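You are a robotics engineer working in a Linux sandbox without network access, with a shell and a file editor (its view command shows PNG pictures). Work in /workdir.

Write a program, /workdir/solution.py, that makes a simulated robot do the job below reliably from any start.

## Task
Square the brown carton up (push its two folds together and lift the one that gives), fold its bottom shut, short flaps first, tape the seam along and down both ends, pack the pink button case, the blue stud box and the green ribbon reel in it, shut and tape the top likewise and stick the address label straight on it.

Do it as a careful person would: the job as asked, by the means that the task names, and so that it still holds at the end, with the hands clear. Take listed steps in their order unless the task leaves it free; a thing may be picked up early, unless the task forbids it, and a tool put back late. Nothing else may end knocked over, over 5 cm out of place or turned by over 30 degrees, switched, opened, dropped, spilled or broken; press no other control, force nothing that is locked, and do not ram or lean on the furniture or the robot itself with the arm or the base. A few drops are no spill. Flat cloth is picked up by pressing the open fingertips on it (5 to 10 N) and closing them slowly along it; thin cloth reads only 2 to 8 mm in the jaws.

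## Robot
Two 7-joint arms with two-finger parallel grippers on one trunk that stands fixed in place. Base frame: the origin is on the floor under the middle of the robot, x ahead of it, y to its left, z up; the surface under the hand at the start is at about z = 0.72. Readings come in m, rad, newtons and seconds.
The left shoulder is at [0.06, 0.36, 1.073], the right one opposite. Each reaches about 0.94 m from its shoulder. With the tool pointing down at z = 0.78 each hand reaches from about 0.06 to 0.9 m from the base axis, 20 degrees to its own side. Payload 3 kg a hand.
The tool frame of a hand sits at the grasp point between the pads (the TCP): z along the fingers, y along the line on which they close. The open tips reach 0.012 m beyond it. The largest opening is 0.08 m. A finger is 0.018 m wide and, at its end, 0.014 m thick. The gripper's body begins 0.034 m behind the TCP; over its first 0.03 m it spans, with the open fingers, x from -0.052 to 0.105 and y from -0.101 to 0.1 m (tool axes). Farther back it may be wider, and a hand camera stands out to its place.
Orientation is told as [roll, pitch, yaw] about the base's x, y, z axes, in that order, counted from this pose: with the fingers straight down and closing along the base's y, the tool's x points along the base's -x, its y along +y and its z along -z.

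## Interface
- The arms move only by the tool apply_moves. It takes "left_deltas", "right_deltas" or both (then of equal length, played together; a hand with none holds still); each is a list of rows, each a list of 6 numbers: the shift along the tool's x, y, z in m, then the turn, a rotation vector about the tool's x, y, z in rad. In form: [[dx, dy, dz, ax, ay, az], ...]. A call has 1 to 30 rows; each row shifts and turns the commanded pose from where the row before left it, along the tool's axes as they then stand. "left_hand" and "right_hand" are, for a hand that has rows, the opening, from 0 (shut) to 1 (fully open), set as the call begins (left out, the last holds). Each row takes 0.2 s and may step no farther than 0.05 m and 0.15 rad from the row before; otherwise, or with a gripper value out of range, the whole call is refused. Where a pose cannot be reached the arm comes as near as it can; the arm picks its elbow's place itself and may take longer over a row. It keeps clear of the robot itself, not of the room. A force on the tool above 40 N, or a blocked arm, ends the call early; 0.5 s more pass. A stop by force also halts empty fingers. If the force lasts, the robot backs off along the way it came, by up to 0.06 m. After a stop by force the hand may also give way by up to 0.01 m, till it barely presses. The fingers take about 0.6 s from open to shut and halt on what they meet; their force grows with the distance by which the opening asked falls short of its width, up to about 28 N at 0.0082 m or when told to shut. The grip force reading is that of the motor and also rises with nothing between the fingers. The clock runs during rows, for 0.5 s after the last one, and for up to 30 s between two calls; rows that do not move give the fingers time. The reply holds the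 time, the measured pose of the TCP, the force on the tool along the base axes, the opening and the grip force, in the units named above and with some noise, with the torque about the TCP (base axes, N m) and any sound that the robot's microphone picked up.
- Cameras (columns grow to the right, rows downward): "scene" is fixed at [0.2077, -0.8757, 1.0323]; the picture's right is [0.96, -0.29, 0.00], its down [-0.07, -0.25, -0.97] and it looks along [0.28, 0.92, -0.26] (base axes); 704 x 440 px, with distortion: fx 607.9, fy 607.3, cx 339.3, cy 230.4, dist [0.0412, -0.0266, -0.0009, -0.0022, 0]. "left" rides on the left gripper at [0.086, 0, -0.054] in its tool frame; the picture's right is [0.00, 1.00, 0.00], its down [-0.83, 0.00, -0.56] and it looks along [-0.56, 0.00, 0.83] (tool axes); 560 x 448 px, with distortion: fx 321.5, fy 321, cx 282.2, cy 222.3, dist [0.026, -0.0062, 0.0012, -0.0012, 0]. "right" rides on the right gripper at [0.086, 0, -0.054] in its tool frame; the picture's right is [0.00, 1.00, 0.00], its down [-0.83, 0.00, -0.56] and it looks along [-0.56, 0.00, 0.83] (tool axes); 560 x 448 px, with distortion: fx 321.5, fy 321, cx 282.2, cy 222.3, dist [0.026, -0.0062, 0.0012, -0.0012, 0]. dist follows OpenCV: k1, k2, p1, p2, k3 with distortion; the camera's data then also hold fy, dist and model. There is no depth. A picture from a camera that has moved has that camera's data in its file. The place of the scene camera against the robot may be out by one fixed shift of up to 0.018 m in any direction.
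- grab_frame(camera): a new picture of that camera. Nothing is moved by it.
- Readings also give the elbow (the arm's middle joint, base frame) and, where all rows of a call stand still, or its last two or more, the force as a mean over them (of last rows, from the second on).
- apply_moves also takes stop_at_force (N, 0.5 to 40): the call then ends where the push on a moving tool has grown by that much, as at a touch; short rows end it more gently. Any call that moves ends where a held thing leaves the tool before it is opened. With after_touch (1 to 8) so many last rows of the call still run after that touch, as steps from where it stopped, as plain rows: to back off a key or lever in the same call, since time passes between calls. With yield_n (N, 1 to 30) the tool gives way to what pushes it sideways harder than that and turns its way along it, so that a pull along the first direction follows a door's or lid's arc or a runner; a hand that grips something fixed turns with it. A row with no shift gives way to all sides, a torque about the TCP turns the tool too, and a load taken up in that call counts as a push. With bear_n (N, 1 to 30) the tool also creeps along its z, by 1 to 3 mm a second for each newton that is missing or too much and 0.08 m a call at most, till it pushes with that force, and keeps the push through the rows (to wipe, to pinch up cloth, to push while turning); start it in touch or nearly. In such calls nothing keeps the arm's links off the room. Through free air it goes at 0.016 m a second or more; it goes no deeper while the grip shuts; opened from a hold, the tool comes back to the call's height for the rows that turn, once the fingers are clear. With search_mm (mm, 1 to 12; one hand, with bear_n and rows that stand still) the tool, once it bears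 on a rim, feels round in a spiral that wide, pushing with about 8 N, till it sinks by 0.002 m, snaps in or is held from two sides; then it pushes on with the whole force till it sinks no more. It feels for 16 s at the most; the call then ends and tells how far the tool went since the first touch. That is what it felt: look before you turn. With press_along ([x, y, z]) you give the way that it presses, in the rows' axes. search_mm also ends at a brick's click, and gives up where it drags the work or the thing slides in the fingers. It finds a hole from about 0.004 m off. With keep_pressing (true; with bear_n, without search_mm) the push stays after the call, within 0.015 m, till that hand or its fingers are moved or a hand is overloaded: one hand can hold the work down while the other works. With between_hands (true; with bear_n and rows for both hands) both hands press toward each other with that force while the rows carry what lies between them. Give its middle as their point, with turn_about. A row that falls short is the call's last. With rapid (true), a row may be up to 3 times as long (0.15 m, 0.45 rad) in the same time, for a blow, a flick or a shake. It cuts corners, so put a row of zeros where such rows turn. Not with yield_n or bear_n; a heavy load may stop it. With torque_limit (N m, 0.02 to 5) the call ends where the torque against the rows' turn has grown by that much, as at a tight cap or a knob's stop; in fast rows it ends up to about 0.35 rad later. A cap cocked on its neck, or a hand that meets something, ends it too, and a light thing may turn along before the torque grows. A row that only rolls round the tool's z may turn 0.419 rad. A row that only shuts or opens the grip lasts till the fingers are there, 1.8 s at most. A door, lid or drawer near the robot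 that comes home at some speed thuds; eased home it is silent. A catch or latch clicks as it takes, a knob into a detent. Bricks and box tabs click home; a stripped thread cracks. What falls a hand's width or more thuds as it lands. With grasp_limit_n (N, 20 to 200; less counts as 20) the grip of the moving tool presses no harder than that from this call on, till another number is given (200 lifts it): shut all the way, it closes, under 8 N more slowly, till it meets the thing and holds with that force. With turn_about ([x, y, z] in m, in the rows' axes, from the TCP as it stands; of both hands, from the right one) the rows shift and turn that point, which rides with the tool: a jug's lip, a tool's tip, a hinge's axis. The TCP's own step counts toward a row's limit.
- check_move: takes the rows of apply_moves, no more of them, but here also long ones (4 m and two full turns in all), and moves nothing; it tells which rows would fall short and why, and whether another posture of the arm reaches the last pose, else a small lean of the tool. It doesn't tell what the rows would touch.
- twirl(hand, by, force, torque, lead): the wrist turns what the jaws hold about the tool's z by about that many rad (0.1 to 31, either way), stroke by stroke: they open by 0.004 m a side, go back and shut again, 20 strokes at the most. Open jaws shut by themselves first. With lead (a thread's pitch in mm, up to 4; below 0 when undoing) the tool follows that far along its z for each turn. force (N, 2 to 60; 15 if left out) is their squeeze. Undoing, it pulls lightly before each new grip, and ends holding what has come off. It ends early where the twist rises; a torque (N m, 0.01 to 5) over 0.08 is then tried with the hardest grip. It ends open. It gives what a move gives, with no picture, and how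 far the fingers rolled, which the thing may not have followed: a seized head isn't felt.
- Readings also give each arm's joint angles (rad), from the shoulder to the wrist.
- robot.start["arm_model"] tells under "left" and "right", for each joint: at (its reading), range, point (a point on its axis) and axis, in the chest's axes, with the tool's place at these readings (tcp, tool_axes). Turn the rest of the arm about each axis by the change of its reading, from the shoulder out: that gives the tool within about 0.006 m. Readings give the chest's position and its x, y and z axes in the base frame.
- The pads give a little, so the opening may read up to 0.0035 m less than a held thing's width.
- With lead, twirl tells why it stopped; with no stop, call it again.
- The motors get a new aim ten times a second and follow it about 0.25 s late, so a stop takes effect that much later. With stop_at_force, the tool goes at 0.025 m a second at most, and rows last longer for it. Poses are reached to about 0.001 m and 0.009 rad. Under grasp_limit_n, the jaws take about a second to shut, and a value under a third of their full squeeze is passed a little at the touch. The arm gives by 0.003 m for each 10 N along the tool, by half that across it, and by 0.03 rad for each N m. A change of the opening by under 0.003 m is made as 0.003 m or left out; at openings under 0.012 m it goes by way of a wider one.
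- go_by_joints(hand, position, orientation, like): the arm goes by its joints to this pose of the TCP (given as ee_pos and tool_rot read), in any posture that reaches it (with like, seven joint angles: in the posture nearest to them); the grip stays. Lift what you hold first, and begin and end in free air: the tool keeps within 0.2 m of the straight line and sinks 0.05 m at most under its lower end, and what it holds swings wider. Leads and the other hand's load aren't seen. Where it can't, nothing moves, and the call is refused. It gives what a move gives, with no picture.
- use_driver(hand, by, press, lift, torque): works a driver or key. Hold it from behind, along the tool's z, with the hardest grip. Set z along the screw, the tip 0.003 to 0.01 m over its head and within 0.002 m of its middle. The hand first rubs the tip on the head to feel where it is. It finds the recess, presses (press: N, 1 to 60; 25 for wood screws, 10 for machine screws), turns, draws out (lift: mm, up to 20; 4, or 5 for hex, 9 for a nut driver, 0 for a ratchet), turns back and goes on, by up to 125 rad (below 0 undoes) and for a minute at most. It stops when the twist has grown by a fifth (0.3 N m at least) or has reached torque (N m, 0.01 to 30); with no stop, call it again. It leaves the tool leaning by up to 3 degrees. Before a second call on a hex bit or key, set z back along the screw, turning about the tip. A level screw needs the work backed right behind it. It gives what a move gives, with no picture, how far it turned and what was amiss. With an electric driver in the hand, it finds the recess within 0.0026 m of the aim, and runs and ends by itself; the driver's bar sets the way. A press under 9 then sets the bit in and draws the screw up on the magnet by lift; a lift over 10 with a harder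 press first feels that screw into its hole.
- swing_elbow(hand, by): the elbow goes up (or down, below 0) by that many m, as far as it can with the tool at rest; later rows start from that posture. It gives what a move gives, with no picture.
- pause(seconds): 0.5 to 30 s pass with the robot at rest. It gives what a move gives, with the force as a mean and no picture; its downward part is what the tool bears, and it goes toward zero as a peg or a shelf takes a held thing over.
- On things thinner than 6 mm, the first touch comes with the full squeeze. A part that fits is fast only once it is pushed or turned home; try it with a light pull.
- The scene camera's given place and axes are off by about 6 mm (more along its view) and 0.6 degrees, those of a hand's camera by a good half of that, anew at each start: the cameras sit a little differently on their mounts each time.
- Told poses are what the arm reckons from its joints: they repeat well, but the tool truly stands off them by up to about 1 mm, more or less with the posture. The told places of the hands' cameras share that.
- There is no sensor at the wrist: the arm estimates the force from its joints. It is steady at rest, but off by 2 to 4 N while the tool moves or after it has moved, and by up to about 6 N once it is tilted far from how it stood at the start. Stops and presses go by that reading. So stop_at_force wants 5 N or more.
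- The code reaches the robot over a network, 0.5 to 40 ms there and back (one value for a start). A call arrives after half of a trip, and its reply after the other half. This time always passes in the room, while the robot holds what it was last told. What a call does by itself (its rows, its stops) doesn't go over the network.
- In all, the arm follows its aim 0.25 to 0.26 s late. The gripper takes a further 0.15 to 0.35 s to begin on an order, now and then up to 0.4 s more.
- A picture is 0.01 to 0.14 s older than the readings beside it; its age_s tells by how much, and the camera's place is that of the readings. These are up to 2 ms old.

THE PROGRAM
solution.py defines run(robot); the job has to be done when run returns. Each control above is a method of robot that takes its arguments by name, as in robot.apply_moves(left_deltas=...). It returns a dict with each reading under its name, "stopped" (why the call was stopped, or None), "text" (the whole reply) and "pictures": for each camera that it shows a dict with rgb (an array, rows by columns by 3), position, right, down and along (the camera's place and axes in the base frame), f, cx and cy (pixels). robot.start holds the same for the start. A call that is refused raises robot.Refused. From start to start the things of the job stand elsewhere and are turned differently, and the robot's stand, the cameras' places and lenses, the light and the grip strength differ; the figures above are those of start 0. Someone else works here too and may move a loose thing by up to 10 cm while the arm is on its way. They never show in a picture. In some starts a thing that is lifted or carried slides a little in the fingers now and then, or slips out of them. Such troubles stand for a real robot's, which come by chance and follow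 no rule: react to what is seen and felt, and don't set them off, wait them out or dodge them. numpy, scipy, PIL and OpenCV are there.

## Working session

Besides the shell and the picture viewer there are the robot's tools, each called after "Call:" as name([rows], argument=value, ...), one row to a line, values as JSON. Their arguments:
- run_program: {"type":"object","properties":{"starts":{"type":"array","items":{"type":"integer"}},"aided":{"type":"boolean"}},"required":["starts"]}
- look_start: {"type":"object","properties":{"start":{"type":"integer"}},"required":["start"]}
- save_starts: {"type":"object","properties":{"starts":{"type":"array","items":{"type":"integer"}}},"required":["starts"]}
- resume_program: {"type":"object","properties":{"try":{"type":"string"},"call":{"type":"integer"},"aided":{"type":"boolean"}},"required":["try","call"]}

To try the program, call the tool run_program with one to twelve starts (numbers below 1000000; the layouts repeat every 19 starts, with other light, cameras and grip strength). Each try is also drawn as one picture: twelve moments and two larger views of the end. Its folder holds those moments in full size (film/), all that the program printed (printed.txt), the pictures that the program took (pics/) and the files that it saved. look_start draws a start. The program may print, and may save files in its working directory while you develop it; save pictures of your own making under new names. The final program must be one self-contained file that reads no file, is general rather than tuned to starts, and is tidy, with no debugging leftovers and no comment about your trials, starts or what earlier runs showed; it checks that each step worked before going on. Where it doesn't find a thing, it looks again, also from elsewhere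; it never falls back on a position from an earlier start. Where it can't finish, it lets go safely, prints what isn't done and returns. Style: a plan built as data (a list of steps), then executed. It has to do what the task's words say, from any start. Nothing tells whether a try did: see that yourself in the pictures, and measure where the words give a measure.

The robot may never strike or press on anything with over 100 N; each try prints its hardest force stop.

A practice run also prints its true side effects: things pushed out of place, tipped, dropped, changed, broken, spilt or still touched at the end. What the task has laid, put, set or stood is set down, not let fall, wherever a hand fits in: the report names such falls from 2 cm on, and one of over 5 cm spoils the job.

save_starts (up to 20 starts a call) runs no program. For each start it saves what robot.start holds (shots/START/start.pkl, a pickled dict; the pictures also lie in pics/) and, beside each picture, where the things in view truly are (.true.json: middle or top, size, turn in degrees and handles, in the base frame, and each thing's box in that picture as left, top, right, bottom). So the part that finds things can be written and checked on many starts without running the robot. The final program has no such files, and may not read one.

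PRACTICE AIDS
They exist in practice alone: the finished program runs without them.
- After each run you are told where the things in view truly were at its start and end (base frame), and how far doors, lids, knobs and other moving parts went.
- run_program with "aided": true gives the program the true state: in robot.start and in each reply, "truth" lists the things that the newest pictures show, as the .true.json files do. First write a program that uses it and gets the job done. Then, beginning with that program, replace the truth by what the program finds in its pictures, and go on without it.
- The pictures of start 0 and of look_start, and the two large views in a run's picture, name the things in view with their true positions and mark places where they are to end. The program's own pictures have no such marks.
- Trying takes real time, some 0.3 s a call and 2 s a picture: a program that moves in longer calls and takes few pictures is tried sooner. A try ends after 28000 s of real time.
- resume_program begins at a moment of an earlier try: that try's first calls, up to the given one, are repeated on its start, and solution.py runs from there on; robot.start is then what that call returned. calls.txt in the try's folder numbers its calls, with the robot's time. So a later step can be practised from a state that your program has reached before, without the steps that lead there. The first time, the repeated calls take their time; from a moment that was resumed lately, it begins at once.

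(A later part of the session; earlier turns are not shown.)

```bash
cd /workdir/src; for f in x0 x2 x3 x4 x6 x7 x8 x11 x12 x13 x15 x16 x17 off; do echo "#### $f"; cat $f.py; done
```

```text
#### x0
def palm(wall, lean, depth=0.0):
    """wall: z into the wall, x along it toward the side to which the wrist leans"""
    return wall @ shift(FINGER_HALF_WIDTH * (1 - cos(lean)), 0, depth - FINGER_HALF_WIDTH * sin(lean)) @ turn(Y, -lean) @ fingertip()
def palms(carton, point, alpha, depth, lean=12):
    return {h: palm(carton @ shift(point[0], SIDE[h] * 0.1085, point[1]) @ turn(Y, alpha - 90) @ turn(X, 90 * SIDE[h]), lean, depth) for h in HANDS}
def series(L): return {h: [x[h] for x in L] for h in L[0]}
def wall_frame(C, side, height):
    long = side in (0, 180)
    return C @ turn(Z, side) @ shift(0.072 if long else 0.105, 0, height - (0 if long else 0.004))
def on_flap(angle, r, off):
    return shift(-r * sin(angle) + off * cos(angle), 0, r * cos(angle) + off * sin(angle))
def carton_boxes(C, height, short, long):
    B = []
    for side in (0, 90, 180, -90):
        W = wall_frame(C, side, height); w = 0.108 if side in (0, 180) else 0.073
        B += [Box(W @ shift(z=-height / 2), vec(0.002, w, height / 2)), Box(W @ turn(Y, -(long if side in (0, 180) else short)) @ shift(z=0.035), vec(0.002, w, 0.035))]
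    return B
def flap_poses(W, stations, lean, camera, face):
    """face 1: pushes on the outer face, -1: on the inner"""
    axes = turn(Y, lean) @ turn(Z, camera) @ DOWN; out = []
    for a, r, off in stations:
        corner = -FINGER_HALF_WIDTH * np.clip(8 * face * vec(cos(a), 0, sin(a)) @ axes[:3, 0], -1, 1)
        out.append(W @ on_flap(a, r, face * (off + 0.00175)) @ axes @ fingertip(corner))
    return out
def bend(rig, C, height, sides, stations, back, face, leans, hold):
    opts = []
    for lean in leans:
      for pair in (sides, sides[::-1]) if sides[0] != 90 else (sides,):
        for cams in ((0, 0), (0, 180), (180, 0), (180, 180)):
            paths = {h: flap_poses(wall_frame(C, s, height), stations + back, lean, c, face) for h, s, c in zip(HANDS, pair, cams)}
            opts.append(((paths, lean, pair, cams), paths))
    for o in opts: print('   ', o[0][1:], '%.3f %.3f' % (rig.hand_gap(o[1], 0.048, ('carton',)), rig.rate(o[1], 0.048, ('carton',))[0]))
    paths, *rest = rig.prepare(opts, 0.048, ('carton',)); print(rest)
    rig.move({h: paths[h][:2] for h in HANDS}, gap=0.048, step=0.02); show(rig, 'in', 'left', 'scene')
    rig.move({h: paths[h][2:len(stations)] for h in HANDS}, step=0.01); rig.wait(hold); show(rig, 'bent', 'left', 'right', 'scene')
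    rig.move({h: paths[h][len(stations):] for h in HANDS}, step=0.015); rig.wait(2); show(rig, 'free', 'left', 'right', 'scene')
def tuck(rig, C, height, last):
    def S(h, u, w): return wall_frame(C, 90 * SIDE[h], height) @ shift(-u, 0, w) @ turn(Z, -90 * SIDE[h]) @ DOWN @ fingertip(0, -0.055 * SIDE[h])
    P = [(-0.03, 0.12), (-0.025, 0.05)] + [(r * sin(a), r * cos(a)) for a, r in ((0, .05), (20, .048), (40, .045), (60, .04), (75, .037))] + [(0.035, 0), (0.033, -0.018), last]
    B = [(0.035, -0.015), (0.04, 0), (0.04, 0.04), (0.02, 0.12)]
    paths = {h: [S(h, *p) for p in P + B] for h in HANDS}
    rig.prepare([(0, paths)], 0.08, ('carton',))
    rig.move({h: paths[h][:2] for h in HANDS}, gap=0.08, step=0.02); show(rig, 'in', 'left')
    rig.move({h: paths[h][2:len(P)] for h in HANDS}, step=0.007); rig.wait(8); show(rig, 'tucked', 'left', 'right', 'scene')
    rig.move({h: paths[h][len(P):] for h in HANDS}, step=0.015); rig.wait(2); show(rig, 'free', 'left', 'right', 'scene')
GUN_GRIP = shift(-0.182, 0.033) @ DOWN
_B = np.array([(0, 0, z, .015) for z in (-.015, .015)] + [(-.04, .02, 0, .034), (-.106, .06, 0, .058)] + [(x, .033, 0, .019) for x in np.arange(-.18, -.29, -.026)])
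def gun_load(grip): return np.c_[carry(np.linalg.inv(grip), _B[:, :3]), _B[:, 3]]
def gun_at(T, s, z, beta, grip=GUN_GRIP): return T @ shift(0, s, z) @ turn(Z, 90) @ turn(Y, beta) @ turn(X, 90) @ grip
def holder(T, s, z, az, lean, cam):
    """az: direction in which the wrist leans"""
    return T @ shift(0, s, z) @ turn(Z, az) @ turn(Y, lean) @ turn(Z, cam) @ DOWN @ fingertip(-0.009 if cam == 0 else 0.009)
def label_grip(depth, az, pitch, cam): return shift(-0.057 + depth) @ turn(Z, az) @ turn(Y, 90 + pitch) @ turn(Z, cam) @ fingertip()
def watch(rig, hand, target, dist, views, least=0.02):
    opts = [((tilt, yaw), {hand: [viewpoint(target, dist, tilt, yaw)] * 2}) for tilt, yaw in views]
    print('watch', rig.prepare(opts, 0.08, least=least, tries=len(opts)))
#### x2
@guarded
def run(rig):
    restore(rig, 53, 208); Dev.loud = True
    G = truth_room(rig, (0.743, -0.11), (0.467, -0.401, 3), pink=(0.301, 0.167, 93), blue=(0.436, 0.146, -21), reel=(0.577, -0.101, 0), feeder=(0.578, 0.195, -110))
    C = place(0.4295, -0.0995, 0.72, 3.8); rig.obstacles['carton'] = [Box(C @ shift(z=0.085), vec(0.075, 0.11, 0.085))]
    def at(x, ph, lift):
        return place(x, -0.0995, 0.72 + lift + 0.0845 * abs(cos(ph)) + 0.0735 * abs(sin(ph)), 3.8) @ turn(Y, ph)
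    opts = []
    for x1 in (0.42,):
      for a0 in (-65, -75, -85):
        pt = (-0.05, 0.056)
        L = [palms(at(0.4295, 0, 0.1), pt, a0, -0.03), palms(at(0.4295, 0, 0), pt, a0, -0.02), palms(at(0.4295, 0, 0), pt, a0, 0.005)] + [palms(at(0.4295 + (x1 - 0.4295) * ph / 90, ph, 0.012), pt, a0, 0.005) for ph in range(0, 91, 10)] + [palms(at(x1, 90, 0), pt, a0, 0.005), palms(at(x1, 90, 0), pt, a0, -0.02), palms(at(x1, 90, 0.12), pt, a0, -0.02)]
        opts.append((L, series(L))); print(x1, a0, rig.hand_gap(series(L), 0.01, ('carton',)))
    L = rig.prepare(opts, 0.01, ('carton',))
    rig.move(series(L[:2]), gap=0.014, step=0.02); rig.move(series(L[2:3]), step=0.004, settle=1); show(rig, 'squeezed', 'left', 'scene')
    rig.move(series(L[3:-3]), step=0.01, angle=0.07); show(rig, 'turned', 'left', 'scene')
    rig.move(series(L[-3:-1]), step=0.004); rig.move(series(L[-1:])); show(rig, 'free', 'left', 'right', 'scene')
    rig.obstacles['carton'] = [Box(at(0.42, 90, 0), vec(0.075, 0.11, 0.086))]
    rig.park('right'); rig.park('left')
    opts = []
    for az in (-30, -15, 0):
      for cam in (90, -90):
        def grip(c, back=0.0, az=az, cam=cam): return {'left': c @ shift(-0.0717, 0, -0.0845 + 0.012) @ turn(X, -az) @ turn(Z, cam) @ shift(z=-back)}
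        c0 = at(0.42, 90, 0)
        L = [grip(shift(z=0.03) @ c0, 0.07), grip(c0, 0.04), grip(c0)] + [grip(at(0.42 + 0.01 * (ph - 90) / 90, ph, 0.02)) for ph in range(90, 181, 10)] + [grip(at(0.43, 180, 0)), grip(at(0.43, 180, 0), 0.06)]
        opts.append((L, series(L))); print(az, cam, rig.hand_gap(series(L), 0.03, ('carton',)), rig.rate(series(L), 0.03, ('carton',))[0])
    L = rig.prepare(opts, 0.03, ('carton',))
    rig.move(series(L[:2]), gap=0.03); show(rig, 'before', 'left'); rig.move(series(L[2:3]), step=0.01); rig.set_gap(['left'], 0.0); show(rig, 'pinched', 'left', 'scene')
    rig.move(series(L[3:8]), step=0.012, angle=0.07); show(rig, 'half', 'left', 'scene')
    rig.move(series(L[8:-2]), step=0.012, angle=0.07); show(rig, 'turned', 'left', 'scene')
    rig.move(series(L[-2:-1]), step=0.004, settle=1); show(rig, 'down', 'left', 'scene'); rig.set_gap(['left'], 0.03); rig.move(series(L[-1:])); show(rig, 'free', 'left', 'scene')
#### x3
def wall_frame(C, side, height):
    long = side in (0, 180)
    return C @ turn(Z, side) @ shift(0.072 if long else 0.105, 0, height - (0 if long else 0.004))
def on_flap(angle, r, off):
    return shift(-r * sin(angle) + off * cos(angle), 0, r * cos(angle) + off * sin(angle))
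@guarded
def run(rig):
    restore(rig, 54, 253); Dev.loud = True
    G = truth_room(rig, (0.743, -0.11), (0.467, -0.401, 3), pink=(0.301, 0.167, 93), blue=(0.436, 0.146, -21), reel=(0.577, -0.101, 0), feeder=(0.578, 0.195, -110))
    C = place(0.430, -0.108, 0.72, 3.8); rig.obstacles['carton'] = [Box(C @ shift(z=0.085), vec(0.075, 0.11, 0.085))]
    def short(h, a, r, off, roll=0):
        W = wall_frame(C, 90 * SIDE[h], 0.099)
        return W @ on_flap(a, r, off) @ turn(Y, roll) @ turn(Z, -90 * SIDE[h]) @ DOWN @ fingertip(0, -0.04 * SIDE[h])
    P = [(0, 0.13, -0.015), (0, 0.05, -0.015)] + [(a, 0.05, -0.002) for a in range(0, -106, -15)]
    B = [(-90, 0.055, -0.002), (-60, 0.06, -0.005), (-30, 0.09, -0.01), (-20, 0.14, -0.01)]
    paths = {h: [short(h, *p) for p in P + B] for h in HANDS}
    rig.prepare([(0, paths)], 0.08, ('carton',))
    rig.move({h: paths[h][:2] for h in HANDS}, gap=0.08, step=0.02); show(rig, 'in', 'left', 'scene')
    rig.move({h: paths[h][2:len(P)] for h in HANDS}, step=0.01); rig.wait(5); show(rig, 'out', 'left', 'right', 'scene')
    rig.move({h: paths[h][len(P):] for h in HANDS}, step=0.015); rig.wait(2); show(rig, 'free', 'left', 'right', 'scene')
    def long(h, a, r, off):
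        side, lean = (180, 35) if h == 'left' else (0, 45)
        return wall_frame(C, side, 0.099) @ on_flap(a, r, off) @ turn(Y, lean) @ turn(Z, side) @ DOWN @ fingertip(0.009 if h == 'left' else -0.009)
    P = [(0, 0.14, -0.005), (0, 0.055, -0.025)] + [(a, 0.052, -0.002) for a in range(0, -106, -15)]
    paths = {h: [long(h, *p) for p in P + B] for h in HANDS}
    rig.obstacles['carton'] = [Box(C @ shift(z=0.085), vec(0.075, 0.11, 0.085)), Box(C @ shift(z=0.12), vec(0.07, 0.17, 0.03))]
    rig.prepare([(0, paths)], 0.048, ('carton',))
    rig.move({h: paths[h][:2] for h in HANDS}, gap=0.048, step=0.02); show(rig, 'in', 'left', 'scene')
    rig.move({h: paths[h][2:len(P)] for h in HANDS}, step=0.01); rig.wait(5); show(rig, 'out', 'left', 'right', 'scene')
    rig.move({h: paths[h][len(P):] for h in HANDS}, step=0.015); rig.wait(2); show(rig, 'free', 'left', 'right', 'scene')
    rig.park('right'); rig.park('left'); show(rig, 'parked', 'scene')
#### x4
def wall_frame(C, side, height):
    long = side in (0, 180)
    return C @ turn(Z, side) @ shift(0.072 if long else 0.105, 0, height - (0 if long else 0.004))
def on_flap(angle, r, off):
    return shift(-r * sin(angle) + off * cos(angle), 0, r * cos(angle) + off * sin(angle))
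@guarded
def run(rig):
    restore(rig, 55, 271); Dev.loud = True
    G = truth_room(rig, (0.743, -0.11), (0.467, -0.401, 3), pink=(0.301, 0.167, 93), blue=(0.436, 0.146, -21), reel=(0.577, -0.101, 0), feeder=(0.578, 0.195, -110))
    C = place(0.430, -0.108, 0.72, 3.8); rig.obstacles['carton'] = [Box(C @ shift(z=0.085), vec(0.075, 0.11, 0.085))]
    B = [(-90, 0.055, -0.002), (-60, 0.06, -0.005), (-30, 0.09, -0.01), (-20, 0.14, -0.01)]
    def long(h, a, r, off):
        side, lean = (180, 35) if h == 'left' else (0, 45)
        return wall_frame(C, side, 0.099) @ on_flap(a, r, off) @ turn(Y, lean) @ turn(Z, side) @ DOWN @ fingertip(0.009 if h == 'left' else -0.009)
    P = [(0, 0.14, -0.005), (0, 0.055, -0.025)] + [(a, 0.052, -0.002) for a in range(0, -106, -15)]
    paths = {h: [long(h, *p) for p in P + B] for h in HANDS}
    rig.obstacles['carton'] = [Box(C @ shift(z=0.085), vec(0.075, 0.11, 0.085)), Box(C @ shift(z=0.12), vec(0.07, 0.17, 0.03))]
    rig.prepare([(0, paths)], 0.048, ('carton',))
    rig.move({h: paths[h][:2] for h in HANDS}, gap=0.048, step=0.02); show(rig, 'in', 'left', 'scene')
    rig.move({h: paths[h][2:len(P)] for h in HANDS}, step=0.01); rig.wait(5); show(rig, 'out', 'left', 'right', 'scene')
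    rig.move({h: paths[h][len(P):] for h in HANDS}, step=0.015); rig.wait(2); show(rig, 'free', 'left', 'right', 'scene')
    rig.park('right'); rig.park('left'); show(rig, 'parked', 'scene')
#### x6
@guarded
def run(rig):
    restore(rig, 59, 312); Dev.loud = True
    things = dict(blue=(0.436, 0.146, -21), reel=(0.577, -0.101, 0))
    G = truth_room(rig, (0.743, -0.11), (0.467, -0.401, 3), feeder=(0.578, 0.195, -110), **things)
    C = place(0.430, -0.107, 0.72, 3.8)
    rig.obstacles['carton'] = carton_boxes(C, 0.099, -62, -60)
    names = dict(pink='pink button case', blue='blue stud box', reel='green ribbon reel')
    for name, hand, (x, y), roll, pitch, depth in (('blue', 'left', (0.015, -0.057), -18, 24, 0.014), ('reel', 'left', (0.035, 0), 0, 25, 0.02)):
        box = rig.obstacles[name][0]; O, half = box
        opts = []
        for a in (0, 180) if name == 'blue' else range(0, 360, 20):
            grip = shift(z=half[2] - depth) @ turn(Y, pitch) @ DOWN @ fingertip(); Oa = O @ turn(Z, a)
            opts.append(((Oa, grip), {hand: [shift(z=0.17) @ Oa @ grip, Oa @ grip]}))
        print([round(rig.hand_gap(o[1], 0.08, (name,)), 3) for o in opts])
        if name == 'reel':
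            break
        O, grip = rig.prepare(opts, 0.08, (name,), least=-0.005)
        rig.move({hand: [shift(z=0.03) @ O @ grip]}, gap=0.08); rig.move({hand: [O @ grip]}, step=0.01, settle=1); rig.set_gap([hand], 0.0); show(rig, 'gripped', hand)
        rig.move({hand: [shift(z=0.2) @ O @ grip]}); del rig.obstacles[name]
        rig.load[hand] = np.c_[carry(np.linalg.inv(grip), [(-.02, 0, 0), (.02, 0, 0)]), [.035, .035]]
        opts = []
        for a in (0, 180):
            T = lambda z, a=a: C @ shift(0, y, 0.0075 + half[2] + z) @ turn(X, roll) @ turn(Z, a) @ shift(-x) @ grip
            opts.append((T, {hand: [T(0.17), T(0.0)]}))
        T = rig.prepare(opts, 0.052, ('carton',), least=-0.03)
        rig.move({hand: [T(0.06)]}, step=0.02, settle=1); show(rig, 'over', hand, 'scene')
        print('stopped', rig.move({hand: [T(0.005)]}, step=0.004, stop_at_force=6), (rig.measured(hand) - T(0))[:3, 3]); show(rig, 'down', hand, 'scene')
        print(Dev.truth.get(names[name]))
        rig.set_gap([hand], 2 * half[1] + 0.006); rig.load[hand] = NOTHING; show(rig, 'let go', hand); print(Dev.truth.get(names[name]))
        rig.move({hand: [T(0.17)]}, step=0.02); show(rig, 'up', hand, 'scene')
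#### x7
@guarded
def run(rig):
    restore(rig, 60, 336); Dev.loud = True
    G = truth_room(rig, (0.743, -0.11), (0.467, -0.401, 3), feeder=(0.578, 0.195, -110), reel=(0.577, -0.101, 0))
    C = place(0.431, -0.112, 0.72, 3.8); hand = 'left'
    rig.obstacles['carton'] = carton_boxes(C, 0.099, -62, -60)
    P = lambda x, z: C @ shift(x, 0, z) @ turn(Y, 15) @ DOWN @ fingertip()
    path = [P(-0.04, 0.2), P(-0.04, 0.08), P(-0.06 - 0.06, 0.08), P(-0.1, 0.08), P(-0.1, 0.22)]
    rig.prepare([(0, {hand: path})], 0.08, ('carton',), least=-0.03); rig.move({hand: path}, gap=0.08, step=0.01); show(rig, 'dragged', 'left', 'scene')
    t = Dev.truth['brown carton']; C = place(*t['centre'][:2], 0.72, t['yaw'] + 90) @ shift(-0.0717, -0.0035)
    rig.obstacles['carton'] = carton_boxes(C, 0.099, -62, -60)
    O, half = rig.obstacles['reel'][0]; opts = []
    for a in range(0, 360, 20):
        for pitch in (25, 12, 0):
            grip = shift(z=half[2] - 0.022) @ turn(Y, pitch) @ DOWN @ fingertip(); Oa = O @ turn(Z, a)
            opts.append(((Oa, grip, pitch), {hand: [shift(z=0.17) @ Oa @ grip, Oa @ grip]}))
    O, grip, pitch = rig.prepare(opts, 0.08, ('reel',), least=-0.005); print(yaw_of(O), pitch)
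    rig.move({hand: [shift(z=0.03) @ O @ grip]}, gap=0.08); rig.move({hand: [O @ grip]}, step=0.01, settle=1); rig.set_gap([hand], 0.0); show(rig, 'gripped', hand)
    rig.move({hand: [shift(z=0.2) @ O @ grip]}); del rig.obstacles['reel']
    rig.load[hand] = np.c_[carry(np.linalg.inv(grip), [(0, 0, 0)]), [.032]]
    opts = []
    for a in (0, 180):
        T = lambda z, a=a: C @ shift(0, 0.003, 0.0075 + half[2] + z) @ turn(Z, a) @ shift(-0.03) @ turn(Y, 25 - pitch) @ grip
        opts.append((T, {hand: [T(0.17), T(0.0)]}))
    T = rig.prepare(opts, 0.056, ('carton',), least=-0.05)
    rig.move({hand: [T(0.07)]}, step=0.02, settle=1); show(rig, 'over', hand, 'scene')
    print('stopped', rig.move({hand: [T(0.0)]}, step=0.004, stop_at_force=6), (rig.measured(hand) - T(0))[:3, 3]); show(rig, 'down', hand, 'scene')
    print(Dev.truth.get('green ribbon reel'))
    rig.set_gap([hand], 0.062); rig.load[hand] = NOTHING; show(rig, 'let go', hand); print(Dev.truth.get('green ribbon reel'))
    rig.move({hand: [T(0.2)]}, step=0.02); show(rig, 'up', hand, 'scene')
#### x8
@guarded
def run(rig):
    restore(rig, 62, 402)
    G = truth_room(rig, (0.743, -0.11), (0.467, -0.401, 3), feeder=(0.578, 0.195, -110))
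    C = place(0.4305, -0.113, 0.72, 1.2)
    rig.obstacles['carton'] = carton_boxes(C, 0.099, 90, -60)
    bend(rig, C, 0.099, (180, 0), [(-36, 0.125, 0.0), (-62, 0.075, 0.022), (-62, 0.055, 0.014)] + [(a, 0.05 - max(a, 0) / 18000, 0) for a in range(-60, 91, 15)] + [(90, 0.045, -0.003)], [(70, 0.045, 0), (50, 0.045, 0), (30, 0.05, 0), (20, 0.1, 0.01)], 1, (40,), 9)
#### x11
@guarded
def run(rig):
    restore(rig, 73, 456); Dev.loud = True
    G = truth_room(rig, (0.743, -0.11), (0.468, -0.401, 3), feeder=(0.578, 0.195, -110))
    C = place(0.4196, -0.1231, 0.72, -43); T = C @ shift(z=0.1008); grip = GUN_GRIP
    rig.obstacles['carton'] = carton_boxes(C, 0.099, 90, 48)
    rig.park('left')
    path = [shift(z=0.2) @ G @ shift(0.1) @ grip, shift(z=0.05) @ G @ grip, G @ grip]
    rig.prepare([(0, {'right': path})], 0.05, ('gun',)); show(rig, 'gun', 'right')
    rig.move({'right': [path[1], shift(z=0.02) @ path[2]]}, gap=0.05); rig.move({'right': path[2:]}, step=0.008, settle=1); rig.set_gap(['right'], 0.0); show(rig, 'gripped', 'right')
    rig.move({'right': [shift(z=0.2) @ path[2]]}, step=0.02); del rig.obstacles['gun']; rig.load['right'] = gun_load(grip); show(rig, 'lifted', 'right')
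    R = [gun_at(T, *p, grip) for p in ((.16, 0.04, 97), (.14, -.05, 97), (.1175, -.05, 97), (.1175, 0, 97), (.115, .0064, 95), (.1085, .009, 92), (.09, .008, 92))]
    H = lambda z: holder(T, -0.045, z, 225, 30, 180)
    rig.prepare([(0, {'right': R[:1] + R, 'left': [H(0.12), H(0.07)] + [H(0)] * (len(R) - 1) + [H(0.08)]})], 0.08, ('carton',), least=-0.003)
    show(rig, 'ready', 'left', 'right', 'scene')
    rig.move({'left': [H(0.07), H(0.01)]}, gap=0.08, step=0.015); rig.move({'left': [H(-0.005)]}, step=0.005, settle=1); show(rig, 'held', 'left', 'scene')
    rig.move({'right': R[1:2]}, step=0.02); rig.move({'right': R[2:3]}, step=0.004, settle=2); show(rig, 'wall', 'right', 'scene')
    rig.move({'right': R[3:4]}, step=0.004, settle=1); show(rig, 'up', 'right')
    rig.move({'right': R[4:]}, step=0.004, settle=1); show(rig, 'top', 'left', 'right', 'scene')
#### x12
SURVEY = {"left": [((0.47, 0.08, TABLE), 0.46, 12, 0), ((0.52, 0.0, TABLE), 0.42, 25, -85), ((0.72, -0.15, 0.8), 0.45, 50, -35), ((0.55, 0.0, TABLE), 0.42, 12, -150)],
          "right": [((0.47, -0.42, TABLE), 0.46, 12, 0), ((0.52, -0.2, TABLE), 0.42, 25, 85), ((0.72, -0.25, 0.8), 0.45, 50, 15), ((0.55, -0.3, TABLE), 0.42, 12, 150)]}
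@guarded
def run(rig):
    rig.obstacles['unknown'] = [Box(shift(0.7, 0, 0.6), vec(0.5, 1.2, 0.25)), Box(shift(0.94, -0.5, 0.8), vec(0.2, 0.7, 0.2))]
    rig.park('left', 'right')
    for hand, views in SURVEY.items():
        for v in views:
            rig.prepare([(0, {hand: [viewpoint(*v)]})], 0.08); rig.call('grab_frame', camera=hand)
        rig.park(hand)
    rig.call('grab_frame', camera='scene')
    pickle.dump(Dev.truth, open('truth.pkl', 'wb'))
#### x13
@guarded
def run(rig):
    restore(rig, 72, 433); Dev.loud = True
    at = lambda k: place(0.436 - 0.03 * k, -0.1115, 0.72, 1.3 - 44 * k)
    tg = lambda k, d, z=0: palms(shift(z=z) @ at(k), (0, 0.065), 0, d, 62)
    L = [tg(0, -0.03, 0.1), tg(0, -0.02)] + [tg(k, 0.003) for k in np.linspace(0, 1, 6)] + [tg(1, -0.02), tg(1, -0.03, 0.1)]
    def sh(tag):
        show(rig, tag, 'left', 'right'); t = Dev.truth['brown carton']; print('    C', (place(*t['centre'][:2], 0.72, t['yaw'] + 90) @ shift(-0.0717, 0))[:2, 3])
    sh('before')
    rig.move(series(L[:2]), gap=0.07, step=0.02); sh('down'); rig.move(series(L[2:3]), step=0.005, settle=1); sh('squeezed')
    for k in (3, 5, 7): rig.move(series(L[k - 1:k + 1]), step=0.01, angle=0.07); sh(k)
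    rig.move(series(L[-2:-1]), step=0.02); sh('open');  rig.move(series(L[-1:]), step=0.02); sh('up')
#### x15
@guarded
def run(rig):
    restore(rig, 74, 487); Dev.loud = True
    G = truth_room(rig, (0.743, -0.11), None, feeder=(0.578, 0.195, -110))
    C = place(0.4196, -0.1231, 0.72, -43); T = C @ shift(z=0.1008); grip = GUN_GRIP
    rig.obstacles['carton'] = [Box(C @ shift(z=0.05), vec(0.074, 0.1085, 0.05))]; rig.load['right'] = gun_load(grip)
    Dev.loud = False
    SN = []
    def go(*ps, **k):
        rig.move({'right': [gun_at(T, *p, grip) for p in ps]}, **{**dict(step=0.004, settle=1), **k}); print('  ', Dev.n, fm(ps[-1], 4), '|', fm(T[:3, :3].T @ rig.force('right'), 1), '|', fm(T[:3, :3].T @ rig.reading['right_wrist_torque'], 2), rig.gap('right'), rig.sounds); SN[:] = [1] * rig.sounds.count('snap'); rig.sounds = []
    go((0.124, -.06, 97), (0.124, -.06, 104)); go((0.114, -.06, 104))
    for z in (-0.056, -0.052, -0.048, -0.04, -0.025): go((0.114, z, 104))
    go((0.114, -0.004, 100))
    go((0.114, 0.008, 97), (.11, .013, 97), (.1, .012, 95), (.08, .011, 85))
    H = lambda z: holder(T, -0.045, z, 225, 30, 180)
    rig.move({'left': [H(0.03), shift(-0.03, 0.04) @ H(0.1)]}, step=0.015)
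    rig.park('left')
    go((0.06, .009, 65), (0.03, .008, 50), (-0.03, .008, 45), (-0.09, .008, 38))
    H2 = lambda z: holder(T, 0.06, z, 90, 30, 180)
    rig.prepare([(0, {'left': [H2(0.1), H2(0)]})], 0.08, ('carton',))
    rig.move({'left': [H2(0.01)]}, gap=0.08, step=0.015); rig.move({'left': [H2(-0.005)]}, step=0.005, settle=1)
    go((-0.1085, .009, 35)); go((-0.116, 0.007, 35), (-0.1205, 0.001, 35), (-0.1205, -0.006, 35)); go((-0.1178, -0.012, 35))
    for z in np.arange(-0.02, -0.061, -0.01): go((-0.1178, z, 35))
    for b in (38, 42, 46, 50, 54):
        go((-0.1178, -0.06, b), angle=0.04)
        if SN: break
    go((-0.14, -0.055, 50), (-0.15, 0.08, 50), step=0.02)
    rig.move({'left': [H2(0.12)]}, step=0.02)
    rig.park('right')
    for sgn in (1, -1):
        tg = (T @ shift(0, sgn * 0.1085, -0.04))[:3, 3]
        opts = [((yaw, tilt), {'left': [viewpoint(tg, 0.2, tilt, -43 - 90 * sgn + yaw)] * 2}) for tilt in (55, 45, 35) for yaw in (0, 30, -30, 50, -50)]
        try: print(rig.prepare(opts, 0.08, least=0.01, tries=15)); show(rig, 'wall', 'left')
        except Trouble as e: print(e)
#### x16
@guarded
def run(rig):
    restore(rig, 78, 521)
    G = truth_room(rig, (0.749, -0.11), None, feeder=(0.577, 0.197, -110))
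    G = place(0.468, -0.401, 0.749, 3) @ shift(0.1415, -0.0505)
    C = place(0.4196, -0.1231, 0.72, -43); T = C @ shift(z=0.1008); grip = GUN_GRIP
    rig.obstacles['carton'] = [Box(C @ shift(z=0.05), vec(0.074, 0.1085, 0.05))]; rig.load['right'] = gun_load(grip)
    rig.park('left')
    rig.move({'right': [gun_at(T, -0.02, 0.14, 50)]})
    path = [shift(z=0.25) @ G @ grip, shift(z=0.02) @ G @ grip, shift(z=0.001) @ G @ grip]
    rig.prepare([(0, {'right': path})], 0.022, ('table',)); Dev.loud = True
    rig.move({'right': path[1:2]}, step=0.02); rig.move({'right': path[2:]}, step=0.005, settle=1); rig.set_gap(['right'], 0.05); rig.load['right'] = NOTHING
    rig.move({'right': [path[0] @ shift(-0.05)]}, step=0.02, gap=0.05); show(rig, 'gun back', 'right'); print(Dev.truth.get('red tape gun')); Dev.loud = False
    Lb = place(0.553, 0.206, 0.795, -20)
    rig.obstacles['feeder'] = [Box(Lb @ shift(0.026, 0, -0.0375), vec(0.059, 0.06, 0.0375))]
    watch(rig, 'left', Lb[:3, 3], 0.22, [(10, -20), (20, -20)]); show(rig, 'label', 'left'); print(Dev.truth.get('address label'))
    opts = []
    for cam in (90, -90):
        g = Lb @ label_grip(0.016, 0, 45, cam); opts.append(((cam, g), {'left': [shift(z=0.03) @ g @ shift(z=-0.05), g @ shift(z=-0.03), g, shift(z=0.1) @ g]}))
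    cam, g = rig.prepare(opts, 0.04, ('feeder', 'table')); print(cam)
    watch(rig, 'right', Lb[:3, 3] + vec(-0.03, 0, 0.02), 0.25, [(65, 80), (65, 70), (55, 70), (55, 90), (50, 100)])
    Dev.loud = True
    rig.move({'left': [g @ shift(z=-0.03)]}, gap=0.036, step=0.015); rig.move({'left': [g]}, step=0.006, settle=1); show(rig, 'at', 'left', 'right')
    rig.set_gap(['left'], 0.0); rig.wait(1); show(rig, 'pinched', 'left', 'right'); print(Dev.truth.get('address label'))
    for dx, dz in ((0.002, 0.02), (0.008, 0.05), (0.02, 0.12)):
        rig.move({'left': [Lb @ shift(dx, 0, dz) @ label_grip(0.016, 0, 45, cam)]}, step=0.005, settle=1); show(rig, 'up', 'left', 'right'); print(Dev.truth.get('address label'), Dev.truth.get('label feeder'), rig.sounds)
#### x17
@guarded
def run(rig):
    restore(rig, 79, 557)
    G = truth_room(rig, (0.754, -0.11), (0.471, -0.401, 3), feeder=(0.577, 0.197, -110))
    C = place(0.4196, -0.1231, 0.72, -43); T = C @ shift(z=0.1008)
    rig.obstacles['carton'] = [Box(C @ shift(z=0.05), vec(0.074, 0.1085, 0.05))]
    rig.load['left'] = np.array([(x, 0, z, 0.025) for x in (-0.02, 0.02) for z in (0.03, 0.06, 0.09)])
    rig.park('right')
    Lt = T @ shift(-0.03, 0, 0) @ turn(Z, -90)
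    def at(h, back=0):
        reach = 0.098; return Lt @ shift(0.057 - math.sqrt(reach ** 2 - min(h, 0.08) ** 2) - back, 0, h) @ turn(Y, 135) @ turn(Z, 90) @ fingertip()
    path = [at(h) for h in (0.16, 0.09, 0.08, 0.07, 0.055, 0.04, 0.025, 0.012)]
    rig.prepare([(0, {'left': path + [at(0.013, 0.05)]})], 0.01, ('carton',))
    watch(rig, 'right', Lt[:3, 3] + vec(0, 0, 0.02), 0.33, [(t, y) for y in (115, 100, 85, 70, 50) for t in (65, 55)])
    Dev.loud = True
    def sh(tag): show(rig, tag, 'right', 'scene'); t = Dev.truth.get('address label'); print('    ', fm((np.linalg.inv(Lt) @ place(*t['centre'], 0))[:3, 3], 4), t['yaw'], t['tilt'], t['foot_top_z'], rig.sounds); rig.sounds = []
    rig.move({'left': path[1:2]}, step=0.015); sh('near')
    rig.move({'left': path[2:5]}, step=0.005, settle=1); sh('touch')
    rig.move({'left': path[5:]}, step=0.005, settle=1); sh('laid')
    rig.move({'left': [at(0.017)]}, gap=0.012, settle=4); sh('open')
    rig.move({'left': [at(0.017, 0.04)]}, step=0.004, settle=1); sh('back')
    rig.move({'left': [at(0.017, 0.04), shift(z=0.08) @ at(0.017, 0.05)]}, step=0.01, settle=1); sh('up')
#### off
"""offline helpers: exec(open('/workdir/src/off.py').read())"""
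import os, sys, builtins, pickle, glob
os.makedirs('/tmp/off', exist_ok=True); os.chdir('/tmp/off')
for f in ('a_math', 'b_arm', 'c_rig', 'd_see', 'dev_log', 'x0'): exec(open('/workdir/src/%s.py' % f).read())
print = builtins.print
class Fake:
    class Refused(Exception): pass
    def __init__(s, start): s.start = start
def rig_at(run_no, n):
    d = glob.glob('/workdir/runs/%03d_*' % run_no)[0]
    rig = Rig(Fake(pickle.load(open(d + '/reps.pkl', 'rb'))[n])); return rig
def worst(rig, hand, q, gap, work=()):
    b = rig.balls(hand, q, gap)[0]; out = []
    for name, boxes in rig.obstacles.items():
        for i in range(BASE_BALLS, len(b)):
            if name in work and i >= ARM_BALLS: continue
            out.append((round(float(box_gap(b[i:i+1], boxes)), 3), name, i))
    print(sorted(out)[:4], 'own', own_gap(b), 'other', ball_gap(b, rig.balls(OTHER[hand])[0]))
TRUTH = pickle.load(open('/workdir/src/truth19.pkl', 'rb'))
def fake_rig(st, things=('feeder',), gun=True):
    rig = rig_at(78, 520); T = TRUTH[st]
    for h in HANDS: rig.reading[h + '_joint angles'] = list(REST); rig.aim[h] = tool_pose(h, REST); rig.reading[h + '_finger_gap'] = 0.08
    names = dict(feeder='label feeder', pink='pink button case', blue='blue stud box', reel='green ribbon reel')
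    xya = lambda n: (*T[n]['centre'][:2], T[n]['yaw'])
    rig.G = truth_room(rig, T['leaflet']['centre'], xya('red tape gun') if gun else None, **{k: xya(names[k]) for k in things})
    return rig
def explain(rig, paths, gap, work=()):
    room, goals = rig.rate(paths, gap, work)
    if goals is None: return 'unreachable'
    steps = subdivide({h: p[0] for h, p in paths.items()}, paths, 0.03, 0.14); out = []; B = {}
    for h in paths:
        q = follow(h, goals[h], [paths[h][0]] + steps[h])[0]; b = B[h] = rig.balls(h, q, gap); n = len(b)
        for name, boxes in rig.obstacles.items():
            hi = ARM_BALLS if name in work else ARM_BALLS + len(HAND_BALLS) if (name == 'table' and work) else b.shape[1]
            g = box_gap(b[:, BASE_BALLS:hi, None], boxes); k = np.unravel_index(g.argmin(), g.shape); out.append((g.min(), '%s:%s b%d @%d%%' % (h[0], name, k[1] + BASE_BALLS, 100 * k[0] / n)))
        g = own_gap(b); out.append((g.min(), '%s:own @%d%%' % (h[0], 100 * g.argmin() / n)))
    if len(paths) == 2: g = ball_gap(B['left'], B['right']); out.append((g.min(), 'arms @%d%%' % (100 * g.argmin() / len(g))))
    return '; '.join('%d %s' % (1000 * g, t) for g, t in sorted(out)[:3])
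```

```bash
cd /workdir/dev; cat e11.py; echo ------; cat e12.py; echo -----; cat /tmp/t.py; cat cam.py; cat mont.py
```

```text
def square(b, c, Rc):
    W = lambda a, u, z: c + Rc @ V(a, u, z)
    def L(u, z, tilt): return tip(W(0, u, z), Rc @ rot(X, -tilt) @ rpy(0, 0, -90), -0.009)
    def Rr(u, z, tilt): return tip(W(0, u, z), Rc @ rot(X, tilt) @ rpy(0, 0, -90), 0.009)
    def arc(a, r, off=0.0, tilt=20):
        t = math.radians(a); return Rr(-0.105 - r * math.cos(t) - off * math.sin(t), 0.0035 + r * math.sin(t) - off * math.cos(t), tilt)
    b.path(left=[L(0.115, 0.15, 8), L(0.115, 0.02, 8)], right=[Rr(-0.256, 0.15, 20), Rr(-0.256, 0.02, 20)], lh=0.6, rh=0.6)
    b.path(left=[L(0.115, 0.004, 8)], right=[Rr(-0.256, 0.0084, 20)], step=0.005, hold=1)
    b.path(left=[L(0.100, 0.002, 8)], right=[Rr(-0.240, 0.008, 20)], step=0.004, hold=1); print(b.force('left'), b.force('right'))
    b.path(left=[L(0.100, 0.003, 8), L(0.101, 0.003, 8), L(0.103, 0.004, 8), L(0.105, 0.004, 8)], right=[arc(5, 0.135), arc(10, 0.136), arc(20, 0.139), arc(30, 0.140)], step=0.004, hold=1); b.show(30, 'right')
    b.path(left=[L(0.104, 0.009, 22)], right=[arc(40, 0.140)], step=0.004, hold=1); b.show(40, 'right')
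    b.path(left=[L(0.108, 0.009, 22)], right=[arc(a, 0.14) for a in (50, 60, 70, 80, 90)], step=0.006, hold=1); b.show(90, 'right', 'scene')
    b.path(left=[L(0.112, 0.02, 22), L(0.16, 0.25, 0)], hold=1)
    b.path(right=[arc(a, 0.138, 0, 20 - (a - 90) / 3) for a in (100, 110, 120, 130, 134)], step=0.006, hold=1); b.show(135, 'right', 'scene')
    b.path(right=[arc(a, 0.16, 0, 5) for a in (125, 105, 90)] + [arc(90, 0.25, 0, 5)], step=0.01, hold=3); b.show('back', 'right', 'scene')
def run(robot):
    b = Bot(robot); b.quiet = True
    b.show('start', 'left', 'right', 'scene'); t = b.truth['brown carton']
    square(b, V(*t['centre'][:2], 0.72), rot(Z, t['yaw'] + 90))
    t = b.truth['brown carton']; R0c = rot(Z, t['yaw'] + 90); c0 = V(*t['centre'][:2], 0.72 + 0.105) - Y * 0.005
    def both(c, ph, off):
        R = R0c @ rot(Y, ph); e = R @ rot(Y, -45) @ Z
        return [palm(c + R @ V(0, sg * 0.1085, 0), -sg * R[:, 1], e, 20, 1, off) for sg in (1, -1)]
    def seq(L): return dict(left=[x[0] for x in L], right=[x[1] for x in L])
    up = lambda d: V(0, 0, d)
    b.go('right', c0 + V(0.05, -0.2, 0.2), rpy(0, 0, -60)); b.go('left', c0 + V(0.05, 0.2, 0.2))
    P = both(c0 + up(0.12) + X * 0.05, 45, 0.05)
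    b.joints('right', *P[1], like=[-0.38, 0.08, 0.54, 2.6, 1.67, 0.72, -0.01]); b.path(left=[P[0]])
    b.path(**seq([both(c0 + up(0.03), 0, 0.03), both(c0, 0, 0.015)]), lh=0.6, rh=0.6)
    def st(tag):
        print(tag, b.last['t'], b.force('left'), b.force('right')); return b.force('left')[1] - b.force('right')[1] > 16
    def mv(c, ph, **kw):
        q = globals()['print']; globals()['print'] = lambda *a: None
        b.path(**seq([both(c, ph, -0.006)]), **kw); globals()['print'] = q
    mv(c0, 0, step=0.003, hold=1); st('squeeze')
    mv(c0 + up(0.065), 0, step=0.01, hold=1); st('up')
    for ph in (10, 20, 30, 45, 60, 75, 90):
        mv(c0 + up(0.065) + X * ph / 3000, ph, turn=0.07, hold=1)
        if not st(('ph', ph)): break
    b.show(ph, 'left', 'right', 'scene'); box_pose(b)
------
def square(b, c, Rc):
    W = lambda a, u, z: c + Rc @ V(a, u, z)
    def L(u, z, tilt): return tip(W(0, u, z), Rc @ rot(X, -tilt) @ rpy(0, 0, -90), -0.009)
    def Rr(u, z, tilt): return tip(W(0, u, z), Rc @ rot(X, tilt) @ rpy(0, 0, -90), 0.009)
    def arc(a, r, off=0.0, tilt=20):
        t = math.radians(a); return Rr(-0.105 - r * math.cos(t) - off * math.sin(t), 0.0035 + r * math.sin(t) - off * math.cos(t), tilt)
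    b.path(left=[L(0.115, 0.15, 8), L(0.115, 0.02, 8)], right=[Rr(-0.256, 0.15, 20), Rr(-0.256, 0.02, 20)], lh=0.6, rh=0.6)
    b.path(left=[L(0.115, 0.004, 8)], right=[Rr(-0.256, 0.0084, 20)], step=0.005, hold=1)
    b.path(left=[L(0.100, 0.002, 8)], right=[Rr(-0.240, 0.008, 20)], step=0.004, hold=1); print(b.force('left'), b.force('right'))
    b.path(left=[L(0.100, 0.003, 8), L(0.101, 0.003, 8), L(0.103, 0.004, 8), L(0.105, 0.004, 8)], right=[arc(5, 0.135), arc(10, 0.136), arc(20, 0.139), arc(30, 0.140)], step=0.004, hold=1); b.show(30, 'right')
    b.path(left=[L(0.104, 0.009, 22)], right=[arc(40, 0.140)], step=0.004, hold=1); b.show(40, 'right')
    b.path(left=[L(0.108, 0.009, 22)], right=[arc(a, 0.14) for a in (50, 60, 70, 80, 90)], step=0.006, hold=1); b.show(90, 'right', 'scene')
    b.path(left=[L(0.112, 0.02, 22), L(0.16, 0.25, 0)], hold=1)
    b.path(right=[arc(a, 0.138, 0, 20 - (a - 90) / 3) for a in (100, 110, 120, 130, 134)], step=0.006, hold=1); b.show(135, 'right', 'scene')
    b.path(right=[arc(a, 0.16, 0, 5) for a in (125, 105, 90)] + [arc(90, 0.25, 0, 5)], step=0.01, hold=3); b.show('back', 'right', 'scene')
def run(robot):
    b = Bot(robot); b.quiet = True
    b.show('start', 'left', 'right', 'scene'); t = b.truth['brown carton']
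    c = V(*t['centre'][:2], 0.72); Rc = rot(Z, t['yaw'] + 90); g = V(*b.truth['red tape gun']['centre'][:2], 0.72)
    c2 = V(0.37, g[1] + 0.345, 0.72)
    def hands(c, Rc, z): return dict(left=[tip(c + Rc @ V(0, 0.05, z - 0.003), Rc @ rpy(0, 0, -90))], right=[tip(c + Rc @ V(0, -0.2, z), Rc @ rpy(0, 0, -90))])
    b.path(**hands(c, Rc, 0.15), lh=0.6, rh=0.6); b.path(**hands(c, Rc, 0.03)); b.path(**hands(c, Rc, 0.009), step=0.005)
    b.path(**hands(c2, np.eye(3), 0.009), step=0.01, turn=0.04); b.path(**hands(c2, np.eye(3), 0.12)); b.show('dragged', 'left', 'right'); print(c2); t = b.truth['brown carton']
    square(b, V(*t['centre'][:2], 0.72), rot(Z, t['yaw'] + 90))
    t = b.truth['brown carton']; R0c = rot(Z, t['yaw'] + 90); c0 = V(*t['centre'][:2], 0.72 + 0.105) - Y * 0.005
    def both(c, ph, off):
        R = R0c @ rot(Y, ph); e = R @ rot(Y, -45) @ Z
        return [palm(c + R @ V(0, sg * 0.1085, 0), -sg * R[:, 1], e, 20, 1, off) for sg in (1, -1)]
    def seq(L): return dict(left=[x[0] for x in L], right=[x[1] for x in L])
    up = lambda d: V(0, 0, d)
    b.go('right', c0 + V(0.05, -0.2, 0.2), rpy(0, 0, -60)); b.go('left', c0 + V(0.05, 0.2, 0.2))
    P = both(c0 + up(0.12) + X * 0.05, 45, 0.05)
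    b.joints('right', *P[1], like=[-0.38, 0.08, 0.54, 2.6, 1.67, 0.72, -0.01]); b.path(left=[P[0]])
    b.path(**seq([both(c0 + up(0.03), 0, 0.03), both(c0, 0, 0.015)]), lh=0.6, rh=0.6)
    def st(tag):
        print(tag, b.last['t'], b.force('left'), b.force('right')); return b.force('left')[1] - b.force('right')[1] > 16
    def mv(c, ph, **kw):
        q = globals()['print']; globals()['print'] = lambda *a: None
        b.path(**seq([both(c, ph, -0.006)]), **kw); globals()['print'] = q
    mv(c0, 0, step=0.003, hold=1); st('squeeze')
    mv(c0 + up(0.065), 0, step=0.01, hold=1); st('up')
    for ph in (10, 20, 30, 45, 60, 75, 90):
        mv(c0 + up(0.065) + X * ph / 3000, ph, turn=0.07, hold=1)
        if not st(('ph', ph)): break
    b.show(ph, 'left', 'right', 'scene'); box_pose(b)
-----
exec(open('/workdir/src/off.py').read())
def best(rig,opts,gap,work=('carton',)):
    r=[(rig.rate(p,gap,work)[0],c,p) for c,p in opts if rig.hand_gap(p,gap,work)>-0.002]
    if not r: return 'hands: %.3f'%max(rig.hand_gap(p,gap,work) for c,p in opts)
    r.sort(key=lambda t:-t[0]); return '%d/%d ok; %s %s'%(sum(t[0]>0.015 for t in r),len(opts),r[0][1],explain(rig,r[0][2],gap,work))
for Lx,Ly,cx,cy,yaw in ((0.743,-0.11,0.40,-0.13,-36),(0.743,-0.31,0.40,-0.25,-45),(0.843,-0.21,0.48,-0.18,-45)):
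    rig=fake_rig(8,(),False); truth_room(rig,(Lx,Ly),(Lx-0.29,Ly-0.27,8),feeder=(Lx-0.15,Ly+0.31,-90)); C=place(cx,cy,0.72,yaw); print(Lx,Ly,cx,cy,yaw)
    rig.obstacles['carton']=[Box(C@shift(z=0.085),vec(.074,.1085,.085))]
    for sgn in (1,-1):
        at=lambda ph,lift,dy: C@turn(Z,dy*ph/90)@shift(z=lift+0.0845*abs(cos(ph))+0.0735*abs(sin(ph)))@turn(Y,sgn*ph)
        opts=[]
        for lean in (12,30,45,55):
          for a0 in (-20,-45,-70):
            for dy in (0,30):
              pt=(-0.04*sgn,0.05); P=lambda ph,lift,d: palms(at(ph,lift,dy),pt,a0*sgn,d,lean)
              L=[P(0,.08,-.03),P(0,0,-.02),P(0,0,.005)]+[P(ph,.012,.005) for ph in range(0,91,15)]+[P(90,0,.005),P(90,0,-.02),P(90,.1,-.03)]
              opts.append(((lean,a0,dy),series(L)))
        print('  tip',sgn,best(rig,opts,0.02))
    for height in (0.167,0.099):
        rig.obstacles['carton']=carton_boxes(C,height,0,0)
        opts=[]
        for cams in ((0,0),(0,180),(180,0),(180,180)):
            def S(h,u,w): 
                c=cams[HANDS.index(h)]; return wall_frame(C, 90 * SIDE[h], height) @ shift(-u, 0, w) @ turn(Z, -90 * SIDE[h]+c) @ DOWN @ fingertip(0, -0.055 * SIDE[h]*cos(c))
            opts.append((cams,{h:[S(h,*p) for p in ((-.03,.12),(-.025,.05),(0,.05),(.035,.01),(.03,-.03),(.04,.04),(.02,.12))] for h in HANDS}))
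        print('  tuck',height,best(rig,opts,0.08))
        rig.obstacles['carton']=carton_boxes(C,height,90,0 if height>0.1 else -60)
        st=([(0,.13,.02),(0,.05,.015)] if height>0.1 else [(-36, 0.125, 0.0), (-62, 0.075, 0.022), (-62, 0.055, 0.014),(-60,.05,0),(-30,.05,0)])+[(a,.05,0) for a in (0,30,60,90,50)]+[(20,.1,.01)]
        opts=[((lean,pair,cams),{h:flap_poses(wall_frame(C,s,height),st,lean,c,1) for h,s,c in zip(HANDS,pair,cams)}) for lean in (30,40,50) for pair in ((180,0),(0,180)) for cams in ((0,0),(0,180),(180,0),(180,180))]
        print('  bend',height,best(rig,opts,0.048))
    rig.obstacles['carton']=carton_boxes(C,0.099,0,0)
    st=[(0,.14,.005),(0,.055,.025)]+[(a,.052,0) for a in (0,-30,-60,-90)]+[(-60,.06,.005),(-20,.14,.01)]
    opts=[((lean,pair,cams),{h:flap_poses(wall_frame(C,s,0.099),st,lean,c,-1) for h,s,c in zip(HANDS,pair,cams)}) for lean in (25,35,45) for pair in ((180,0),(0,180)) for cams in ((0,0),(0,180),(180,0),(180,180))]
    print('  spread',best(rig,opts,0.048))
    rig.obstacles['carton']=carton_boxes(C,0.099,0,-60)
    for h in HANDS:
      for e in (1,-1):
        g=lambda z: C@shift(0,e*0.02,z)@turn(Z,90*e)@DOWN@fingertip()
        print('  pack',h,e,explain(rig,{h:[g(.25),g(.055)]},0.05,('carton',)))
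    for h,sgn in (('left',1),('right',1),('left',-1),('right',-1)):
      opts=[]
      for dy in (0,30):
        at=lambda ph,lift: C@turn(Z,dy*(1-ph/90)+90*(1-sgn))@shift(z=lift+0.0845*abs(sin(ph))+0.0735*abs(cos(ph)))@turn(Y,ph-90)
        for az in (-30,0,30):
          for cam in (90,-90):
            g=lambda c,back=0: c@shift(0.0717,0,0.0845-0.012)@turn(X,az)@DOWN@turn(Z,cam)@shift(z=-back)
            opts.append(((dy,az,cam),{h:[g(at(0,.03),.06),g(at(0,0))]+[g(at(ph,.02)) for ph in range(0,91,15)]+[g(at(90,0)),g(at(90,0),.06)]}))
      rig.obstacles['carton']=[Box(C@shift(z=0.07),vec(.074,.1085,.07))]
      print('  pinch',h,sgn,best(rig,opts,0.03))
import json, cv2, numpy as np
def load(f):
    c=json.load(open(f.replace('.png','.json'))); c['rgb']=cv2.imread(f)[...,::-1].copy()
    for k in ('position','right','down','along','dist'): c[k]=np.array(c[k],float)
    return c
def project(c,P):
    d=np.asarray(P,float)-c['position']
    z=d@c['along']; x=d@c['right']/z; y=d@c['down']/z
    k1,k2,p1,p2,k3=c['dist']; r2=x*x+y*y; s=1+r2*(k1+r2*(k2+r2*k3))
    return np.stack([c['f']*(x*s+2*p1*x*y+p2*(r2+2*x*x))+c['cx'],c['fy']*(y*s+p1*(r2+2*y*y)+2*p2*x*y)+c['cy']],-1)
def ray(c,uv):
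    K=np.array([[c['f'],0,c['cx']],[0,c['fy'],c['cy']],[0,0,1]])
    q=cv2.undistortPoints(np.asarray(uv,float).reshape(-1,1,2),K,c['dist']).reshape(-1,2)
    return q[:,:1]*c['right']+q[:,1:]*c['down']+c['along']
def onz(c,uv,z):
    r=ray(c,uv); return c['position']+r*((z-c['position'][2])/r[:,2:])
def tri(cs,uvs):
    A=np.zeros((3,3));b=np.zeros(3)
    for c,uv in zip(cs,uvs):
        r=ray(c,uv)[0]; r/=np.linalg.norm(r); M=np.eye(3)-np.outer(r,r); A+=M; b+=M@c['position']
    return np.linalg.solve(A,b)
def rect(c,o,u,v,w,h,res,grid=0.01):
    U,W=np.meshgrid(np.arange(int(w/res))*res,np.arange(int(h/res))*res)
    P=np.array(o)+U[...,None]*np.array(u)+W[...,None]*np.array(v)
    m=project(c,P).astype(np.float32)
    im=cv2.remap(c['rgb'][...,::-1].copy(),m[...,0],m[...,1],cv2.INTER_CUBIC)
    if grid:
        g=int(round(grid/res)); im[::g,::3]=(0,255,255); im[::3,::g]=(0,255,255)
    return im
import sys,cv2,numpy as np
# mont.py out cols scale files...
out,cols,sc=sys.argv[1],int(sys.argv[2]),float(sys.argv[3])
ims=[]
for f in sys.argv[4:]:
    im=cv2.imread(f); im=cv2.resize(im,None,fx=sc,fy=sc,interpolation=cv2.INTER_CUBIC if sc>1 else cv2.INTER_AREA)
    cv2.putText(im,f.split('/')[-1],(4,14),0,0.5,(0,255,255),1); ims.append(im)
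h=max(i.shape[0] for i in ims); w=max(i.shape[1] for i in ims)
n=-(-len(ims)//cols)
M=np.zeros((n*h,cols*w,3),np.uint8)
for k,i in enumerate(ims): M[k//cols*h:k//cols*h+i.shape[0],k%cols*w:k%cols*w+i.shape[1]]=i
cv2.imwrite(out,M)
```

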